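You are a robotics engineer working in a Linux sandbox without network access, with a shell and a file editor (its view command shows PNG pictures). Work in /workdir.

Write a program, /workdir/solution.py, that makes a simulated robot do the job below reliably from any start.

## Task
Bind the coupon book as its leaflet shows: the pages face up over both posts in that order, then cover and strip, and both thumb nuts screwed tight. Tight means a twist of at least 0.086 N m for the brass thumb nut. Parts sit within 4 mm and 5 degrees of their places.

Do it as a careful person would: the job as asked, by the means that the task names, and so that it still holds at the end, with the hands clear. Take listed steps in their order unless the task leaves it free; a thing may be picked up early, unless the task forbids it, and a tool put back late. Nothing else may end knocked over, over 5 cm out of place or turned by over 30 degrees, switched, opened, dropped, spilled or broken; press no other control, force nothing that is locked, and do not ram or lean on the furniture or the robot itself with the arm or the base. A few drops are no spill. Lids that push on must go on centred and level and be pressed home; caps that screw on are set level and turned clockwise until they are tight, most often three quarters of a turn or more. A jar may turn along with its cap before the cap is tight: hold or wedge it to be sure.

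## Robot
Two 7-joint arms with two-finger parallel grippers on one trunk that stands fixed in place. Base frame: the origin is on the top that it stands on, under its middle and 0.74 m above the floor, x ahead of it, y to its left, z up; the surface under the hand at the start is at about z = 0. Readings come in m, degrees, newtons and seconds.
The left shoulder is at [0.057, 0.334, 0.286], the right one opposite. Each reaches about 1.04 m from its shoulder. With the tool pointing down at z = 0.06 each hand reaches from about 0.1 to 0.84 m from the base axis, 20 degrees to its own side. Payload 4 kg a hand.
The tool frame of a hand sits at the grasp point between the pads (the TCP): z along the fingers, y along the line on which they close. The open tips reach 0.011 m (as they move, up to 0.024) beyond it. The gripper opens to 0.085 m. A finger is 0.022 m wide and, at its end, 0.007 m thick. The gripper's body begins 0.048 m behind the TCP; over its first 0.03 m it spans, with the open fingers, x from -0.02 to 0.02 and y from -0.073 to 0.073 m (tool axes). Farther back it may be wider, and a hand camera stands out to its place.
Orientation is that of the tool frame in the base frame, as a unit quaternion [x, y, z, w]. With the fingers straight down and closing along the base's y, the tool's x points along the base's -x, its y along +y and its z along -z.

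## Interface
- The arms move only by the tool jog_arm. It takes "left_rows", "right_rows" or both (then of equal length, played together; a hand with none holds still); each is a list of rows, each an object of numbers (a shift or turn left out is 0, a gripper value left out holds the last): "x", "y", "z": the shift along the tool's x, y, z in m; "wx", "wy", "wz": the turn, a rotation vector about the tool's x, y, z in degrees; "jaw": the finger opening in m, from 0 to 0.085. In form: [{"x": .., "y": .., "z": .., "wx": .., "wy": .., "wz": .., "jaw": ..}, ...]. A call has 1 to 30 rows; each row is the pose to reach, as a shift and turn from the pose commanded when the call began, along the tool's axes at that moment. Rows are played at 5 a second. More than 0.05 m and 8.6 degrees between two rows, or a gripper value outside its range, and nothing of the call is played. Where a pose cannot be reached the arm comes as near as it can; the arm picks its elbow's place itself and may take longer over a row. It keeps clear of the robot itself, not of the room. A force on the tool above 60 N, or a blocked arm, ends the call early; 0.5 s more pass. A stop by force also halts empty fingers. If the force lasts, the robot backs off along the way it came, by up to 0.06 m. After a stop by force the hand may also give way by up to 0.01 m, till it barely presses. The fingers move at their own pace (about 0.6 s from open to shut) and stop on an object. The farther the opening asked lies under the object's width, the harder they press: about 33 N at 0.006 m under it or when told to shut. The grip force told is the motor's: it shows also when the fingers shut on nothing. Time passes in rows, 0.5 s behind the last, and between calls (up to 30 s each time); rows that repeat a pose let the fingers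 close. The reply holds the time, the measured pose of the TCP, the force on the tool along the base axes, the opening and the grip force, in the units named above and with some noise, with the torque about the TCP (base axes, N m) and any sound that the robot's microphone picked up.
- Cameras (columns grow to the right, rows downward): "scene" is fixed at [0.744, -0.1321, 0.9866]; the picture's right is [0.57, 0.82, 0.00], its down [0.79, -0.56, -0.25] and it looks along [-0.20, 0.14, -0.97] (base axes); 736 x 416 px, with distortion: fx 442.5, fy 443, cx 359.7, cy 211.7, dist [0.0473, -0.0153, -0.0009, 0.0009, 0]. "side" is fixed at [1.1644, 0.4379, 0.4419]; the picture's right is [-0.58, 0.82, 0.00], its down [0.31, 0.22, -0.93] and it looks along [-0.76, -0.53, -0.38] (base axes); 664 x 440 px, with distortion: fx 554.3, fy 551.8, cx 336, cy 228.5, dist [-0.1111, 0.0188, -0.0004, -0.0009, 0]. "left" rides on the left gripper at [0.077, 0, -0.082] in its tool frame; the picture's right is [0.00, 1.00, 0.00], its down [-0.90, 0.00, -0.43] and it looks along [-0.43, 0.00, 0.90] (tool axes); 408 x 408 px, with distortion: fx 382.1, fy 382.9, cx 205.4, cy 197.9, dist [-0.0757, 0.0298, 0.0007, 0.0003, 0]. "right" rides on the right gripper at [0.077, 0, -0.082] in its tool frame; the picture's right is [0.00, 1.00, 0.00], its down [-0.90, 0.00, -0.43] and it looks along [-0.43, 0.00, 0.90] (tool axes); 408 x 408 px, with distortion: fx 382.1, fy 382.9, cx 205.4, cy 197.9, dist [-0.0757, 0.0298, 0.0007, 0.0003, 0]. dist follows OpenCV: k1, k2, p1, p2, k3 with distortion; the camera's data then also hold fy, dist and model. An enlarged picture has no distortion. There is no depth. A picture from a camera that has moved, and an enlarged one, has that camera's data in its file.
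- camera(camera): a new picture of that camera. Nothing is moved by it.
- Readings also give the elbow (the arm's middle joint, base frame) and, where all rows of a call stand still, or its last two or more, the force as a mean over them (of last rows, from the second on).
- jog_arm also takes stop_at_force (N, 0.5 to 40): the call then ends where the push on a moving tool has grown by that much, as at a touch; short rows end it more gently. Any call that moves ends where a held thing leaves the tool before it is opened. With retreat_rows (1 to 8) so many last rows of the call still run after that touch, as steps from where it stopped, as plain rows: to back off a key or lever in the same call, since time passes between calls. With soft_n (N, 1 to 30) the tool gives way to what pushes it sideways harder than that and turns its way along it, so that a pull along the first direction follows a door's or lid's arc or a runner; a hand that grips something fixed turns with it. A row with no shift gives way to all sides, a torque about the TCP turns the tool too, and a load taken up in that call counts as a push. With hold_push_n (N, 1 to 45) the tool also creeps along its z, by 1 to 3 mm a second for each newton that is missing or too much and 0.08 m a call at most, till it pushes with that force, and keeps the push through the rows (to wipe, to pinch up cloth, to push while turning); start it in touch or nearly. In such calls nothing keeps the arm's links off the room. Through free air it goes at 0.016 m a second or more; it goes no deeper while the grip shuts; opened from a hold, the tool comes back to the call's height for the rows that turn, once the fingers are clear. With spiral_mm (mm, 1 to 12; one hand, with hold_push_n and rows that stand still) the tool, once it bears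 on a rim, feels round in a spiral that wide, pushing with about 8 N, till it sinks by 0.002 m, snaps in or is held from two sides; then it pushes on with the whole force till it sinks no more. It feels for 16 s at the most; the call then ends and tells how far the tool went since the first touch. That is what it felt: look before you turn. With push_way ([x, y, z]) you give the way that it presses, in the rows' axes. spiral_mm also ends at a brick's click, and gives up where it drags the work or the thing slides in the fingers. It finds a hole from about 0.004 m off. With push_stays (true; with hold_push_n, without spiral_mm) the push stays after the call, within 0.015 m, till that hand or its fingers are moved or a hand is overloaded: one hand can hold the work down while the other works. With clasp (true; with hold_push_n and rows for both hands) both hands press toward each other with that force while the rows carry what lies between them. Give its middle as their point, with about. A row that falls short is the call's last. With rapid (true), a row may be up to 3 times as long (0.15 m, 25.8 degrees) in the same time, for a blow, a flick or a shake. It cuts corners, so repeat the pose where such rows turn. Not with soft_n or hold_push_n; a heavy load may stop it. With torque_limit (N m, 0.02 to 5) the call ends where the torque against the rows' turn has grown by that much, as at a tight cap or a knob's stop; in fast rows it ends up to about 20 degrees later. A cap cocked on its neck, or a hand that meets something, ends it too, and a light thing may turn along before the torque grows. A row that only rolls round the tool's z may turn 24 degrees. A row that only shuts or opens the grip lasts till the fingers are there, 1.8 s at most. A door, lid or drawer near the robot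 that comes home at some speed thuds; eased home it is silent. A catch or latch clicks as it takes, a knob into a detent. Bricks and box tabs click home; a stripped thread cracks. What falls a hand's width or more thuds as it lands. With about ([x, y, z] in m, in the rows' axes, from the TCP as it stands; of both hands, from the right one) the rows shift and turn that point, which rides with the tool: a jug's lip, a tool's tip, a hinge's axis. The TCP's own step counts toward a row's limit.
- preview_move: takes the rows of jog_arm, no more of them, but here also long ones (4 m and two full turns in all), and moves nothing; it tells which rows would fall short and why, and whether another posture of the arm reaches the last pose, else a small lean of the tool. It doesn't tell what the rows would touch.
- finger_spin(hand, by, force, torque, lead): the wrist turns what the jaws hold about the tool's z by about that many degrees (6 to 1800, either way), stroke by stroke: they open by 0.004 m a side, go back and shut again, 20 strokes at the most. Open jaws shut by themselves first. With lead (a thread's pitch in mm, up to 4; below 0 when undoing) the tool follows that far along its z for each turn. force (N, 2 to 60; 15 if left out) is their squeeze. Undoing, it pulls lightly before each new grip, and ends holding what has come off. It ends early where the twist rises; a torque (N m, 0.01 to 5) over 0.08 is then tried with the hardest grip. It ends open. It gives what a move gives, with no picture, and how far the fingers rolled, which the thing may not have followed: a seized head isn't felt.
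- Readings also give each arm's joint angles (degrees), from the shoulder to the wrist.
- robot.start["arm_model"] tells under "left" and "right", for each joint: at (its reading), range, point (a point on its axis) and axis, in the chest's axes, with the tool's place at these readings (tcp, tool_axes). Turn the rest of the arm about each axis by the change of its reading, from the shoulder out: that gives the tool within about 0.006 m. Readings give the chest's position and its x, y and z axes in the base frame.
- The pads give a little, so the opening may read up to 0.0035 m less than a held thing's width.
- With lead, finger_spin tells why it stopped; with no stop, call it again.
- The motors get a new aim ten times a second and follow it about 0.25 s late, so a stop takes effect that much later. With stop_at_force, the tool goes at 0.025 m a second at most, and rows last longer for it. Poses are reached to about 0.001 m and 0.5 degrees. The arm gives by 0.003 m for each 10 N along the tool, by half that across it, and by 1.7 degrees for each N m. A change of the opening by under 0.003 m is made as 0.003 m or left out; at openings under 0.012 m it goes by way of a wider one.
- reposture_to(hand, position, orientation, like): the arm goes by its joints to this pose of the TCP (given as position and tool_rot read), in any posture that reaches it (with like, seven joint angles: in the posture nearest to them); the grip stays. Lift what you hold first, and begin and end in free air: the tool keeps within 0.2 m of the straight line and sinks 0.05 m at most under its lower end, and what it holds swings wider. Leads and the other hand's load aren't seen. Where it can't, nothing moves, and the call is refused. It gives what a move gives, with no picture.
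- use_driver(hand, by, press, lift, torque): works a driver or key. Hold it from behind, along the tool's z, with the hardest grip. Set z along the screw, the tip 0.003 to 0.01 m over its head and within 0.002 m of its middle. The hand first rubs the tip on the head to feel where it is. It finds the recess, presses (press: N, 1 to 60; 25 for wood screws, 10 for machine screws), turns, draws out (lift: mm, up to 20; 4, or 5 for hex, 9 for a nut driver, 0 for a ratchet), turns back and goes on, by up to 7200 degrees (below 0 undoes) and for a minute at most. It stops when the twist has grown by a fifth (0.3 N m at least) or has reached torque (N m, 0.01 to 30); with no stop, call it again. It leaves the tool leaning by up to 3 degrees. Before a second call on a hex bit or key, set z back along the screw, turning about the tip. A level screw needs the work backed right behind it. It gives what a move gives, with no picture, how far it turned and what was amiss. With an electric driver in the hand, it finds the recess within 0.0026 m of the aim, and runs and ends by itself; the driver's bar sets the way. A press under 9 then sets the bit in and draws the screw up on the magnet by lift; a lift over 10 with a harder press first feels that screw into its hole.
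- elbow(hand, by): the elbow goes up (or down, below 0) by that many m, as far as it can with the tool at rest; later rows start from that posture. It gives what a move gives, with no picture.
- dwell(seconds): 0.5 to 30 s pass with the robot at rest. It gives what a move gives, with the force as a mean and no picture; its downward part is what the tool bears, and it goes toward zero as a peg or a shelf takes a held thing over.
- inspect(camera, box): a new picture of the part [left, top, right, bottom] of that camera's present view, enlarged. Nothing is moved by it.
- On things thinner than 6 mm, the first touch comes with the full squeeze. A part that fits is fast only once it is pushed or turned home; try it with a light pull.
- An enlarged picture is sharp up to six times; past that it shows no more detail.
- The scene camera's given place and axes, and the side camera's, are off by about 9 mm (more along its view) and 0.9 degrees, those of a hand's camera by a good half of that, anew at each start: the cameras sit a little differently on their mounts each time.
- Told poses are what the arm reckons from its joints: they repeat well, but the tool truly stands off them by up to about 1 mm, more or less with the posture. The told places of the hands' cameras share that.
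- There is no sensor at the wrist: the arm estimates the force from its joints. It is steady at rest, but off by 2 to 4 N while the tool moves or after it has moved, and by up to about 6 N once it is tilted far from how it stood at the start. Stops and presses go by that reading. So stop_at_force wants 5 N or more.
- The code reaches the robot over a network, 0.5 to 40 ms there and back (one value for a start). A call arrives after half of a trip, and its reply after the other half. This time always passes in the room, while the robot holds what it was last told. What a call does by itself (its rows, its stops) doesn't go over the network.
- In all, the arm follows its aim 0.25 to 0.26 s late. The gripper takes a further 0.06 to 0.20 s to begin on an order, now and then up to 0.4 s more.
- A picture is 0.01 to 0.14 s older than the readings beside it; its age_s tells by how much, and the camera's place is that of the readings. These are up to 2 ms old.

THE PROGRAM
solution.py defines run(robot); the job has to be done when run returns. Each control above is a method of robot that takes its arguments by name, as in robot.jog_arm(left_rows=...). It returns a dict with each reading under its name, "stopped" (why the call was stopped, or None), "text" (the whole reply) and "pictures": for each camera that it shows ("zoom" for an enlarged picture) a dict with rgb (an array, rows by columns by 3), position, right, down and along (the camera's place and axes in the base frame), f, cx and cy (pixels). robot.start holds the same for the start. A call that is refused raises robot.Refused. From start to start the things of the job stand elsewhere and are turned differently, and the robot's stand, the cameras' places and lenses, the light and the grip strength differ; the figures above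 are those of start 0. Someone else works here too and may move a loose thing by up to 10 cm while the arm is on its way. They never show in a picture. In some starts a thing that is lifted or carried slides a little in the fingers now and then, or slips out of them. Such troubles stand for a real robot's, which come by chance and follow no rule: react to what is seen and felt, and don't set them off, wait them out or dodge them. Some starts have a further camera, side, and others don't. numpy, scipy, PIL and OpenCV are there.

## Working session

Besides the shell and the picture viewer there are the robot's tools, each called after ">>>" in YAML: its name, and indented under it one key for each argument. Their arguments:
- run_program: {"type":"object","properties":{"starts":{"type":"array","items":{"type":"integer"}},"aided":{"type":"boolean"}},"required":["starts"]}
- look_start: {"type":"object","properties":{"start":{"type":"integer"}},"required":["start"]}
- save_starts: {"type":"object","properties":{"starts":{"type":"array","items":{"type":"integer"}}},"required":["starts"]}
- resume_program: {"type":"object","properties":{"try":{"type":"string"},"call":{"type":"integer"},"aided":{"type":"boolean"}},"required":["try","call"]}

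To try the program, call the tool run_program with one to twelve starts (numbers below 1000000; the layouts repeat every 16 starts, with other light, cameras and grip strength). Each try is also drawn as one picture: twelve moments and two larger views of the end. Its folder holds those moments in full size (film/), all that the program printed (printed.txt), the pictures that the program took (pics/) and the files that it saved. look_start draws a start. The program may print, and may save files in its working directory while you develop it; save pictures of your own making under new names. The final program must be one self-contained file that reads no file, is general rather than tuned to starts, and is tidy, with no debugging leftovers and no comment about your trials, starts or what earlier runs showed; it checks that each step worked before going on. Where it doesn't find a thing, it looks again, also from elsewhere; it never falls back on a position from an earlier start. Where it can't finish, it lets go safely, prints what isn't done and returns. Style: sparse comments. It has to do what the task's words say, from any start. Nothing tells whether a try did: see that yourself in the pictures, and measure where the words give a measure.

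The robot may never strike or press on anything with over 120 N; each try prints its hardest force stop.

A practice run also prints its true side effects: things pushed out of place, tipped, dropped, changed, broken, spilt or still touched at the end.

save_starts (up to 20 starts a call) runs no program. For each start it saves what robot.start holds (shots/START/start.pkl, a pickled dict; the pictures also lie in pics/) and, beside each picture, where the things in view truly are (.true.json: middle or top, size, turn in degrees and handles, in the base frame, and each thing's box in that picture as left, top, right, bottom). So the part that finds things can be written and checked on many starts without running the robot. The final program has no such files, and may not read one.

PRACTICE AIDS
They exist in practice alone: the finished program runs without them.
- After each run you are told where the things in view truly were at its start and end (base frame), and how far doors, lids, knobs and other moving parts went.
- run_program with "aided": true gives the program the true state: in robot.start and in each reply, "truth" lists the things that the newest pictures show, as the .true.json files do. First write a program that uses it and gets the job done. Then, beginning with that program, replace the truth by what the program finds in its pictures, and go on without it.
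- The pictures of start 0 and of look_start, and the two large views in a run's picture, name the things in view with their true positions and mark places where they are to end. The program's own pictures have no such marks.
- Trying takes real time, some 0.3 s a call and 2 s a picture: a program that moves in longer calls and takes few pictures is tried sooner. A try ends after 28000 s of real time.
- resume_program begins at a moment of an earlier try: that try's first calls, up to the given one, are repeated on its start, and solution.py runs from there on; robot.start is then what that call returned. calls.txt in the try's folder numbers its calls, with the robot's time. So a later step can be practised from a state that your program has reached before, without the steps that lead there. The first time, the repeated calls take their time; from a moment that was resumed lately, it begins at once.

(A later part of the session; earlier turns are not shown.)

```bash
cd /workdir; cat dev/p3_task.py
```

```text
# ---------------------------------------------------------------- the job

CARRY = 0.085


class Unfinished(Exception):
    pass


def agreed_mount(views, poses, height):
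    """Set the views' mount so that the poses seen in each become one, at the given height."""
    relative = [inverse(view.pose) @ T for view, T in zip(views, poses)]
    centre = np.mean([T[:2, 3] for T in poses], axis=0)

    def place(x):
        return level(centre + x[6:8], height, heading(poses[0]) + np.degrees(x[8]))

    def misfit(x):
        errors = [untwist(inverse(place(x)) @ view.told @ twist(x[:6]) @ T) for view, T in zip(views, relative)]
        return np.r_[(np.array(errors) * [1, 1, 0.3, 0.02, 0.02, 0.05]).ravel() / (0.3 * MM),
                     x[:3] / (6 * MM), x[3:6] / 0.012]

    x = least_squares(misfit, np.zeros(9), loss='soft_l1', x_scale=0.001).x
    views[0].mount[:] = x[:6]
    return place(x)


def crossing(views, points):
    """Where the cameras' rays through these points come nearest to each other."""
    a, b = np.zeros((3, 3)), np.zeros(3)
    for view, point in zip(views, points):
        ray = point - view.pose[:3, 3]
        across = np.eye(3) - np.outer(ray, ray) / (ray @ ray)
        a, b = a + across, b + across @ point
    return np.linalg.solve(a + 0.001 * np.eye(3), b + 0.001 * np.mean(points, axis=0))


def bore_shade(view, T):
    """How dark the middle of the nut's end that faces the camera is, against the ring around it."""
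    end = np.sign(apply(inverse(T), view.pose[:3, 3])[2]) * NUT_HEIGHT / 2

    def ring(radius):
        return view.sample(view.rgb, view.project(apply(T, at_height(circle(0, 0, radius * MM, 24), end)))[None])[0, :, 0]

    return float(np.median(np.r_[ring(0.7), ring(1.5)] + 6) / np.percentile(np.r_[ring(4.0), ring(5.0)] + 6, 25))


class Binder:
    def __init__(self, robot):
        self.robot = robot
        self.hands = [Hand(robot, 'left'), Hand(robot, 'right')]
        self.book = None
        self.stack = BOARD_TOP + BACK.thick
        self.scene_error = np.zeros(2)
        self.scene_views, self.battens, self.loose, self.screwed = [], [], [], []

    # ---- getting about

    def unfold(self, hand):
        """Turn the wrist over, so that it can roll far both ways from how it works."""
        hand.lift(HIGH + 0.02)
        for goal in (hand.rest, shift(0.08, -0.06 * hand.side, 0.03) @ hand.rest, raised(hand.rest, 0.08)):
            try:
                hand.call('reposture_to', position=goal[:3, 3].tolist(), like=[-45, 15, -45, 85, -160, -85, -15],
                          orientation=Rotation.from_matrix(goal[:3, :3]).as_quat().tolist())
            except self.robot.Refused:
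                continue
            if hand.reply[hand.name + '_joint angles'][5] < 0:
                hand.parked = hand.move(hand.rest)
                return
        raise Unfinished(f'the {hand.name} arm could not take its working posture')

    def gate(self, z):
        """Over the book, where a hand can rise and sink clear of the leaflet."""
        return upright(apply(self.book, [-0.03, 0, 0]), z, heading(self.book))

    def park(self, hand):
        if not hand.parked:
            hand.lift(CARRY)
            hand.move(self.gate(0.2), self.gate(HIGH - 0.03), hand.rest, jaw=0.085, step=48 * MM)
            hand.parked = True

    def travel(self, hand, goal, jaw=None):
        """Bring the hand to goal over the top of everything on the board."""
        for other in self.hands:
            if other is not hand:
                self.park(other)
        if hand.parked:
            hand.parked = False
            hand.move(self.gate(HIGH - 0.03), self.gate(0.2), step=48 * MM)
        up = [raised(T, CARRY - T[2, 3]) for T in (hand.aim, goal) if T[2, 3] < CARRY - MM]
        return hand.move(*up, goal, jaw=jaw, step=25 * MM if hand.squeeze > 5 else 40 * MM)

    def nearest_hand(self, T):
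        return min(self.hands, key=lambda hand: apart(T[:2, 3], hand.shoulder) - 0.04 * (not hand.parked))

    def obstacles(self, beside):
        """Boxes that the hand keeps off, as (pose, half sizes)."""
        book = level(self.book[:2, 3], 0, heading(self.book))
        boxes = [(book @ shift(-0.03), (0.17, 0.4, BOARD_TOP)), (book, (0.079, 0.037, BOARD_TOP + 4 * MM)),
                 (book, (0.077, 0.029, self.stack)), (book @ shift(HOLE_X), (8 * MM, 0.027, 0.055)),
                 (book @ shift(0.15) @ turn('y', 27) @ shift(0.1, 0, 0.15), (0.1, 0.35, 0.16))]
        boxes += [(level(T[:2, 3], 0, heading(T)), (0.07, 0.028, BATTEN_TOP)) for T in self.battens]
        boxes += [(shift(*xy), (9 * MM, 9 * MM, BOARD_TOP + 15 * MM)) for xy in self.loose if apart(xy, beside) > 14 * MM]
        return boxes

    def clearance(self, T, jaws, beside):
        """The least distance between the hand at T and the things round the part at beside."""
        body = [[x, y, -0.048] for x in (-0.02, 0.02) for y in (-0.073, 0, 0.073)]
        body += [[x, y, -0.06] for x in (0.06, 0.1) for y in (-0.045, 0.045)]
        body += [[*xy, z] for xy in circle(0, 0, 0.05, 8) for z in (-0.15, -0.23, -0.33)]
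        body += [[x, y * (max(jaws) / 2 + 0.02), -0.01] for x in (-0.013, 0.013) for y in (-1, 1)]
        points = np.vstack([apply(T, body)] + [fingertips(T, jaw) for jaw in jaws])
        least = np.inf
        for box, half in self.obstacles(beside):
            out = abs(apply(inverse(box), points)) - half
            # Standing just above a box's top is no fault.
            out[:, 2] = np.where(out[:, 2] > 0, out[:, 2] + 6 * MM, out[:, 2])
            least = min(least, out.max(1).min())
        return least

    # ---- finding

    def scene(self, point=None, size=None):
        for hand in self.hands:
            self.park(hand)
        lens = self.robot.start['pictures']['scene']
        box = [0, 0, *lens['rgb'].shape[1::-1]]
        if point is not None:
            box = zoom_box(lens, apply(inverse(View(lens).pose), point), size)
        picture = self.robot.inspect(camera='scene', box=box)['pictures']['zoom']
        keep_picture(None, picture)  # dev
        view = View(picture)
        view.told = shift(*-self.scene_error) @ view.told
        return view

    def workspace(self, points):
        """The board and the table round it, without the leaflet and the floor."""
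        x, y, _ = np.moveaxis(apply(inverse(self.book), points), -1, 0)
        return (x > -0.235) & (x < 0.15) & (abs(y) < 0.55)

    def find_book(self):
        view = self.scene()
        for _, T in view.spot(BACK, (0.45, 0), 0.45, self.stack, count=3, cell=4 * MM):
            pages = [view.spot(page, T[:2, 3], 0.35, BATTEN_TOP, cell=4 * MM) for page in PAGES[:3]]
            if sum(found[0][1][:2, 0] @ T[:2, 0] for found in pages if found) < 0:
                T = T @ turn('z', 180)
            self.book = T
            if all(self.calibrate(hand) for hand in sorted(self.hands, key=lambda hand: hand.side)):
                self.scene_error = T[:2, 3] - self.book[:2, 3]
                view.told = shift(*-self.scene_error) @ view.told
                self.scene_views = [view]
                return
        raise Unfinished('the back with its posts was not found')

    def calibrate(self, hand):
        """Look at the back from several sides: this gives the camera's true place, and the posts'."""
        height = BOARD_TOP + BACK.thick / 2
        book, views, poses = self.book, [], []
        for x, y, z, roll in ((0, 0, 0.14, 0), (0, 0, 0.11, 80), (0, 0, 0.11, -80), (-0.01, 0.04, 0.11, 0),
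                              (0.008, 0, 0.07, 0)):
            goal = upright(apply(book, [x, y, 0]), z, heading(book))
            roll = np.clip(hand.roll(goal) + roll, -130, 170) - hand.roll(goal)
            self.travel(hand, goal @ turn('z', hand.side * roll), jaw=0.085)
            view = hand.look()
            for _, T in view.spot(BACK, book[:2, 3], 0.07, height):
                T = T @ turn('z', 180 * (T[:2, 0] @ book[:2, 0] < 0))
                T, met = fit(BACK, T, [view], reaches=(6, 5, 4, 3, 2, 1, 0.7))
                note('back view', T[:3, 3] * 1000, heading(T), lean(T), met)  # dev
                if met > 0.55:
                    views.append(view)
                    poses.append(T)
                    book = level(T[:2, 3], height, heading(T)) if len(views) == 1 else book
        if len(views) < 4:
            return False
        T = agreed_mount(views, poses, height)
        T, met = fit(BACK, T, views, reaches=(1.5, 1, 0.7, 0.7, 0.5), slack=(5, 5, 0.05, 0.1, 0.1, 5), calibrate=True)
        note('mount', hand.name, hand.mount[:3] * 1000, np.degrees(hand.mount[3:]), T[:3, 3] * 1000, heading(T), met)  # dev
        T, _ = fit(BACK, T, views[-1:], reaches=(1, 0.7, 0.5), slack=(2, 2, 1, 0.2, 0.2, 2))
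        note('book', T[:3, 3] * 1000, heading(T), lean(T))  # dev
        self.book = hand.book = level(T[:2, 3], T[2, 3], heading(T))
        return met > 0.55

    def candidates(self, part, fresh):
        """Where the scene camera sees something like the part, best first."""
        small = part in (STRIP, NUT)
        spots = [apply(self.book, [-0.04, y, 0]) for y in ((0, -0.3, 0.3) if small else (0,))]
        if fresh or len(self.scene_views) != len(spots):
            self.scene_views = [self.scene(spot, 0.42 if small else 1.0) for spot in spots]
        found = []
        for view, spot in zip(self.scene_views, spots):
            found += view.spot(part, spot, 0.26 if small else 0.5, 0.016, self.workspace, count=4,
                               cell=None if small else 4 * MM)
        places = []
        for score, T in sorted(found, key=lambda pair: -pair[0]):
            x, y, _ = apply(inverse(self.book), T[:3, 3])
            on_posts = small and abs(x - HOLE_X) < 0.022 and abs(y) < 0.035
            if not on_posts and all(apart(T[:2, 3], other[:2, 3]) > 16 * MM for other in places):
                places.append(T)
                note('candidate', part.name, round(score, 2), T[:3, 3] * 1000, heading(T))  # dev
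        return places

    def find(self, part, near=None):
        """The hand that is over the part, and the part's pose as that hand sees it."""
        measure = self.measure_small if part in (STRIP, NUT) else self.measure_sheet
        if near is not None:
            hand = self.nearest_hand(near)
            T = measure(hand, part, near, 0.08)
            if T is not None:
                return hand, T
        for fresh in (near is not None, True):
            places = self.candidates(part, fresh)
            if part in (STRIP, NUT):
                self.loose = [T[:2, 3] for T in (places if part is NUT else self.candidates(NUT, False))[:2]]
            for guess in places[:3 if fresh else 1]:
                hand = self.nearest_hand(guess)
                T = measure(hand, part, guess, 0.05)
                if T is not None:
                    return hand, T
        for y in (0, 0.13, -0.13, 0.26, -0.26, 0.39, -0.39):
            for x in (0.05, -0.05, -0.16):
                guess = self.book @ shift(x, y)
                hand = self.nearest_hand(guess)
                T = measure(hand, part, guess, 0.09)
                if T is not None:
                    return hand, T
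        raise Unfinished(f'the {part.name} was not found')

    def hover(self, hand, xy, z, yaw):
        """A pose above xy, drawn in to where the arm reaches."""
        out = np.asarray(xy[:2]) - hand.shoulder
        return upright(hand.shoulder + out * min(1, 0.7 / np.linalg.norm(out)), z, yaw)

    def fit_sheet(self, part, view, centre, span, height=BATTEN_TOP):
        best, most = None, 0.5
        for _, guess in view.spot(part, centre, span, height, self.workspace):
            for dz in (0, -9 * MM, 12 * MM):
                eye = view.pose[:3, 3]
                T = guess.copy()
                T[:3, 3] += (T[:3, 3] - eye) * dz / (height - eye[2])
                T, met = fit(part, T, [view], reaches=(5, 4, 3, 2, 1.5, 1, 0.7), slack=(10, 10, 10, 10, 10, 15))
                note('sheet', part.name, round(_, 2), T[:3, 3] * 1000, heading(T), lean(T), met)  # dev
                if met > most:
                    best, most = T, met
                if most > 0.75:
                    return best
        return best

    def measure_sheet(self, hand, part, guess, span):
        for _ in range(2):
            self.travel(hand, self.hover(hand, guess[:2, 3], 0.13, heading(guess)), jaw=0.085)
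            view = hand.look()
            T = self.fit_sheet(part, view, guess[:2, 3], 0.11)
            if T is None or apart(T[:2, 3], guess[:2, 3]) < 0.035:
                return T
            guess = T
        return T

    def measure_small(self, hand, part, guess, span):
        yaw = heading(self.book)
        self.travel(hand, self.hover(hand, guess[:2, 3], 0.12, yaw), jaw=0.085)
        seen = hand.look().spot(part, guess[:2, 3], span, 0.014, self.off_posts, count=3)
        note('small', part.name, [(round(s, 2), T[:2, 3] * 1000) for s, T in seen])  # dev
        if not seen:
            return None
        guess = max(seen, key=lambda pair: pair[0] - 3 * apart(pair[1][:2, 3], guess[:2, 3]))[1]
        views, centres = [], []
        for side in (-40, 40):
            view = self.look_from(hand, guess[:3, 3], yaw + side, 0.09 if part is STRIP else 0.06)
            for _, T in view.spot(part, guess[:2, 3], 0.015, guess[2, 3]):
                views.append(view)
                centres.append(T[:3, 3])
                spotted = T
        if len(views) < 2:
            return None
        centre = shift(*crossing(views, centres))
        if part is STRIP:
            starts = [centre @ turn('z', heading(spotted) + dyaw) @ turn('y', tip) for tip in range(0, 180, 30) for dyaw in (-7, 7)]
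        else:
            starts = [centre] + [centre @ turn('z', about) @ turn('y', 90) for about in range(0, 180, 30)]
        fits = [fit(part, T, views, reaches=(3, 3, 2.5, 2, 1.5, 1, 0.7), slack=(4, 4, 6, 12, 12, 12)) for T in starts]
        T, met = max(fits, key=lambda pair: pair[1])
        note('fit', part.name, centre[:3, 3] * 1000, T[:3, 3] * 1000, heading(T, 1), lean(T), np.array([m for _, m in fits]))  # dev
        if met < 0.4:
            return None
        T = T @ FLIP if T[2, 2] < 0 else T
        return T if part is STRIP else self.open_end_down(hand, T, views)

    def off_posts(self, points):
        x, y, _ = np.moveaxis(apply(inverse(self.book), points), -1, 0)
        return self.workspace(points) & ~((abs(x - HOLE_X + 0.01) < 0.03) & (abs(y) < 0.036))

    def look_from(self, hand, point, yaw, size):
        """A close picture of point, with the camera out toward yaw."""
        goal = upright(point, max(CARRY, point[2] + 0.05), yaw) @ shift(-0.01)
        self.travel(hand, self.hover(hand, goal[:2, 3], goal[2, 3], yaw))
        return hand.look(point, size)

    def open_end_down(self, hand, T, views):
        """Turn the nut's frame so that its bore lies on the -z side."""
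        if lean(T) < 45:
            shades = [bore_shade(view, T) for view in views]
            note('shade top', shades)  # dev
            return T @ FLIP if min(shades) < 0.5 else T
        ends = sorted((T, T @ FLIP), key=lambda end: hand.strain(upright(T[:2, 3], 0, heading(end, 2))))
        shades = []
        for end in ends:
            view = self.look_from(hand, T[:3, 3] + 0.02 * end[:3, 2], heading(end, 2), 0.08)
            shades.append(bore_shade(view, fit(NUT, end, [view], reaches=(1.5, 1, 0.7), slack=(1, 1, 1, 3, 3, 3))[0]))
            note('shade end', shades)  # dev
            if shades[-1] < 0.4:
                break
        return ends[int(np.argmin(shades))] @ FLIP

    # ---- picking up

    def grasps(self, part, T):
        """Tool poses for taking the part, each with the cost of not being the plain grasp."""
        if part is NUT and lean(T) < 20:
            tips = T[2, 3] - 3 * MM
            return [(upright(T[:2, 3], tips + tip_reach(0.015), yaw) @ shift(x * MM), abs(x) / 8)
                    for yaw in heading(self.book) + np.arange(0, 360, 15) for x in (0, -2, 2, -4, 4)]
        if part is NUT:
            yaws = [heading(T, 2)] if lean(T) < 160 else heading(self.book) + np.arange(0, 360, 30)
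            tips = T[2, 3] - 5 * MM
            return [(upright(T[:2, 3], tips + tip_reach(0.015), yaw) @ shift(x * MM), abs(x - 5) / 8)
                    for yaw in yaws for x in (5, 3, 1, -1)]
        reach = tip_reach(WIDTH)
        if part is STRIP and lean(T) < 15:
            return [(T @ turn('z', yaw) @ FLIP @ shift(x * MM, 0, 2.5 * MM - reach), abs(x) / 8)
                    for yaw in (0, 180) for x in (0, -3, 3, -6, 6)]
        if part is STRIP:
            yaws = [yaw for yaw in heading(T, 1) + np.array([-90, 90])
                    if lean(T) > 75 or abs(wrap(yaw - heading(T, 2))) < 90]
            return [(upright(T[:2, 3], T[2, 3] - 4.5 * MM + reach, yaw) @ shift(x * MM), abs(x - 3) / 8)
                    for yaw in yaws for x in (3, 0, 6, -3, -6)]
        return [(T @ FLIP @ shift(x * MM, 0, part.thick / 2 + depth * MM - reach), abs(x - 8) / 30 + (5.5 - depth) / 4)
                for x in (8, 18, 28, -2) for depth in (5.5, 2.5, 0)]

    def pick(self, hand, part, T, attempt=0):
        """Take the part and lift it. Gives its pose in the tool's frame, or None."""
        width = 2 * NUT_RADIUS if part is NUT else WIDTH
        opening = width + 11 * MM

        def cost(option):
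            G, extra = option
            room = self.clearance(G, (width, opening), T[:2, 3])
            return hand.strain(G) + extra + 2 * ramp(-room, -4 * MM, 0) + 6 * ramp(-room, -1 * MM, 4 * MM)

        options = sorted(self.grasps(part, T), key=cost)
        G = options[attempt % 3 if attempt % 3 < len(options) and cost(options[attempt % 3]) < cost(options[0]) + 1 else 0][0]
        note('grasp', part.name, G[:3, 3] * 1000, heading(G), lean(G @ FLIP), 'room', self.clearance(G, (width, opening), T[:2, 3]) * 1000, 'roll', hand.roll(G))  # dev
        back_off = (22 if part in (STRIP, NUT) else 14) * MM
        if not self.travel(hand, G @ shift(z=-back_off), jaw=opening):
            return None
        hand.settle()
        # The open fingers are shorter: go as deep as they will be when shut, to feel the ground.
        growth = tip_reach(width) - tip_reach(opening)
        if hand.feel(G @ shift(z=growth)):
            hand.move(G)
        else:
            short = -apply(inverse(G), hand.pose[:3, 3])[2] + growth + 0.2 * MM
            tips = apply(inverse(G), T[:3, 3])[2] - tip_reach(width) + short
            note('touched early', short * 1000, tips * 1000)  # dev
            if tips > (0.3 * MM if part not in (STRIP, NUT) else 0):
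                hand.move(G @ shift(z=-back_off - 10 * MM))
                return None
            hand.move(G @ shift(z=-short))
        hand.grip(width - (4 if part is NUT else 2.5) * MM)
        if not hand.holds(width):
            self.let_go(hand, opening)
            return None
        held = inverse(hand.pose) @ T
        held[1, 3] = 0
        hand.move(raised(hand.aim, 15 * MM), step=8 * MM)
        return held if hand.holds(width) else None

    def let_go(self, hand, opening):
        hand.grip(opening)
        hand.move(hand.aim @ shift(z=-25 * MM), step=12 * MM)

    def held_pose(self, hand, part, held):
        """Look how the part lies in the fingers now. Gives its pose, or None."""
        guess = hand.pose @ held
        small = part in (STRIP, NUT)
        view = hand.look(guess[:3, 3], 0.075 if part is STRIP else 0.05) if small else hand.look()
        slack = (3, 1, 1.5, 3, 3, 3) if small else (6, 2, 6, 3, 8, 3)
        best, most = None, 0.45
        for x, z, tip in [(0, 0, 0)] + [(x, z, tip) for tip in (0, -12, 12) for x in (0, -4, 4, -9, 9) for z in (0, 3, -3)]:
            start = hand.pose @ shift(x * MM, 0, z * MM) @ shift(*held[:3, 3]) @ turn('y', tip) @ shift(*-held[:3, 3]) @ held
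            T, met = fit(part, start, [view], reaches=(3, 2, 1.5, 1, 0.7, 0.5), slack=slack)
            if met > most:
                best, most = T, met
            if most > 0.7:
                break
        note('held', part.name, None if best is None else ((inverse(hand.pose) @ best)[:3, 3] * 1000, lean(best)), most, (x, z, tip), 'was', held[:3, 3] * 1000)  # dev
        return best

    def lay_down(self, hand, part, held, tip=0.0):
        """Put the held part on a free spot of the board, the hand tipped back so far. Gives the spot."""
        width = 2 * NUT_RADIUS if part is NUT else WIDTH
        small = part in (STRIP, NUT)
        spots = [(x, y) for x in (-0.13, -0.11, -0.15) for y in (0, 0.03, -0.03)] if small else []
        spots += [(x, hand.side * y) for x in (-0.08, 0.0) for y in (-0.31, 0.31)]
        options = []
        for x, y in spots:
            spot = apply(self.book, [x, y, 0])
            room = min([apart(spot, xy) for xy in self.loose if apart(xy, hand.pose[:2, 3]) > 20 * MM] + [0.06])
            for yaw in heading(self.book) + (np.arange(0, 360, 30) if tip else np.zeros(1)):
                G = upright(spot, 0, yaw) @ turn('y', -tip)
                G = shift(*(spot - apply(G, held[:3, 3]))[:2]) @ G
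                G = raised(G, BOARD_TOP + 2 * MM - fingertips(G, width)[:, 2].min())
                room_hand = self.clearance(G, (width, width + 11 * MM), hand.pose[:2, 3])
                options.append((hand.strain(G) + 8 * ramp(-room_hand, -7 * MM, 0) + 4 * ramp(-room, -0.06, -0.03), G, spot))
        options.sort(key=lambda option: option[0])
        for _, G, spot in options[:16]:
            over = upright(G[:2, 3], CARRY, heading(G, 1) + 90)
            above = raised(G, 35 * MM)
            note('lay', _, G[:3, 3] * 1000, heading(over), hand.roll(G))  # dev
            if not self.travel(hand, over):
                if not hand.holds(width):
                    break
                continue
            if not hand.reaches(raised(G, 60 * MM), G):
                continue
            if hand.move(raised(G, 60 * MM), above, raised(G, 12 * MM), step=25 * MM):
                hand.feel(raised(G, -6 * MM), 5, 2 * MM)
                hand.move(raised(hand.aim, 0.4 * MM))
                hand.grip(width + 8 * MM)
                hand.move(hand.aim @ shift(z=-25 * MM), raised(G, 70 * MM), over, step=25 * MM)
                return shift(*spot)
            hand.move(raised(G, 70 * MM), over)
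            if not hand.holds(width):
                break
        if hand.holds(width):
            if tip:
                return self.lay_down(hand, part, held)
            raise Unfinished(f'no place was found to put the {part.name} down')
        return shift(*hand.pose[:3, 3])

    # ---- binding

    def align(self, hand, part, held, seat):
        """Bring the held part over its seat, just above the posts' tips. Gives its pose in the tool's frame."""
        width = 2 * NUT_RADIUS if part is NUT else WIDTH
        tops = hand.book[2, 3] - BACK.thick / 2 + POST_HEIGHT

        def over(gap):
            T = level(seat, tops + part.thick / 2 + gap, heading(hand.book))
            if part is STRIP and (T @ inverse(held))[:2, 0] @ T[:2, 0] < 0:
                T = T @ turn('z', 180)
            G = T @ inverse(held)
            if part is NUT:
                G = shift(*seat[:2]) @ turn('z', heading(hand.book) - 90 - heading(G, 1)) @ shift(*-seat[:2]) @ G
            return G

        if not self.travel(hand, over(12 * MM)):
            return None
        for _ in range(4):
            T = self.held_pose(hand, part, held) if hand.holds(width) else None
            if T is None:
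                return None
            before, held = held, inverse(hand.pose) @ T
            change = untwist(inverse(before) @ held)
            if np.linalg.norm(change[:3]) < 2.5 * MM and np.linalg.norm(change[3:5]) < 0.05:
                break
            if lean(held @ FLIP) > 25 or not hand.move(over(12 * MM)):
                return None
        if not hand.move(over(2.5 * MM)):
            return None
        hand.settle()
        return held

    def thread(self, hand, part, held):
        """Lower the held plate over both posts and let go. False if it is not over them."""
        width = WIDTH
        seat = apply(hand.book, [HOLE_X if part is STRIP else 0, 0, 0])
        for _ in range(3):
            now = self.align(hand, part, held, seat)
            if now is None:
                return False
            held, start = now, hand.aim
            bottom = (start @ held)[2, 3] - part.thick / 2
            drop = min(bottom - 0.3 * MM, fingertips(start, width)[:, 2].min() - 1.5 * MM) - self.stack
            hand.feel(raised(start, -drop), 8, 2 * MM)
            T = self.held_pose(hand, part, held) if hand.holds(width) else None
            if T is None:
                return False
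            sunk = BOARD_TOP + POST_HEIGHT - apply(T, part.holes)[:, 2].max() + part.thick / 2
            note('sunk', sunk * 1000, 'drop', drop * 1000, 'holes', apply(inverse(hand.book), apply(T, part.holes))[:, :2].ravel() * 1000)  # dev
            if sunk > 3 * MM:
                self.let_go(hand, width + 10 * MM)
                return True
            held = inverse(hand.pose) @ T
            hand.move(raised(start, 10 * MM), step=8 * MM)
        return False

    def seated(self, hand, part):
        """Look at the plate on the posts, and press it down if it hangs."""
        seat = hand.book @ shift(HOLE_X if part is STRIP else 0)
        seat[2, 3] = self.stack + part.thick / 2
        for _ in range(3):
            self.travel(hand, upright(seat[:2, 3], CARRY, heading(seat)), jaw=0.085)
            view = hand.look(seat[:3, 3], 0.09) if part is STRIP else hand.look()
            fits = [fit(part, raised(seat, dz * MM), [view], reaches=(2.5, 2, 1.5, 1, 0.7, 0.5), slack=(3, 3, 5, 5, 5, 3))
                    for dz in (0, 4, 8)]
            T, met = max(fits, key=lambda pair: pair[1])
            off = apply(inverse(seat), apply(T, part.holes)) - part.holes
            note('seated', part.name, off.ravel() * 1000, heading(inverse(seat) @ T), lean(T), np.array([m for _, m in fits]))  # dev
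            if met < 0.4 or abs(off[:, :2]).max() > 2.5 * MM or not shows(part, view, T):
                return False
            if off[:, 2].max() < 1.8 * MM and lean(T) < 3:
                return True
            spot = apply(hand.book, [HOLE_X - (0 if part is STRIP else 0.016), 0, 0])
            press = upright(spot, self.stack + part.thick + tip_reach(0), heading(seat))
            self.travel(hand, raised(press, 25 * MM), jaw=0.0)
            hand.feel(raised(press, -2 * MM), 8)
            hand.move(raised(press, 25 * MM))
        return False

    def fetch(self, part, near, attempt):
        """Pick the part up lying level, standing it up first if need be. Gives (hand, held, place)."""
        for turns in range(5):
            hand, T = self.find(part, near)
            near = T
            if part not in (STRIP, NUT) and abs(T[2, 3] - BATTEN_TOP - part.thick / 2) < 2 * MM and lean(T) < 2:
                if all(apart(T[:2, 3], other[:2, 3]) > 0.04 for other in self.battens):
                    self.battens.append(T)
            held = self.pick(hand, part, T, attempt + turns * 0)
            if held is None or part not in (STRIP, NUT) or lean(T) < (20 if part is NUT else 15):
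                return hand, held, T
            near = self.lay_down(hand, part, held, float(np.clip(lean(T) - (28 if part is NUT else 40), 0, 62)))
        return hand, None, near

    def bind(self, part):
        near = None
        for attempt in range(8):
            hand, held, near = self.fetch(part, near, attempt)
            if held is None:
                continue
            threaded = self.thread(hand, part, held)
            if not threaded and hand.holds(WIDTH):
                hand.lift(CARRY)
                near = self.lay_down(hand, part, held)
                continue
            near = level(hand.pose[:2, 3], 0, heading(self.book))
            if self.seated(hand, part):
                self.stack += part.thick
                return
        raise Unfinished(f'the {part.name} would not go over the posts')

    def screw(self, post):
        near = None
        for attempt in range(8):
            hand, held, near = self.fetch(NUT, near, attempt)
            if held is None:
                continue
            seat = apply(hand.book, BACK.holes[post])
            held = self.align(hand, NUT, held, seat)
            hand.feel(raised(hand.aim, -10 * MM), 6, 1 * MM)
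            note('nut bottom', (hand.pose @ held)[:3, 3] * 1000 - [0, 0, 6], hand.reply['text'])  # dev
            hand.look(seat + [0, 0, 0.04], 0.05)
            r = hand.call('finger_spin', by=1800, force=15, torque=0.12, lead=0.8)
            note(r['text'])  # dev
            hand.look(seat + [0, 0, 0.04], 0.05)
            self.let_go(hand, 0.03)
            return

    def run(self):
        for hand in self.hands:
            self.unfold(hand)
        self.find_book()
        for part in PAGES + [COVER, STRIP]:
            self.bind(part)
        for post in (0, 1):
            self.screw(post)
        for hand in self.hands:
            self.park(hand)


def shows(part, view, T):
    """Whether the part's colour is seen where it is thought to lie."""
    if part is STRIP:
        points = [[0, y * MM, part.thick / 2] for y in range(-12, 13, 3)]
    elif part is COVER:
        points = at_height(circle(11 * MM, 0, 5 * MM, 12), part.thick / 2)
    else:
        points = [[x * MM, y * MM, part.thick / 2] for x in (40, 44, 48, -45) for y in (-10, 0, 10)]
    hsv = cv2.cvtColor(view.sample(view.rgb, view.project(apply(T, points))[None]) / 255, cv2.COLOR_RGB2HSV)
    return np.median(part.layers(hsv)[0]) > 0.25


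def run(robot):
    binder = Binder(robot)
    try:
        binder.run()
    except Unfinished as trouble:
        print('Not done:', trouble)
```

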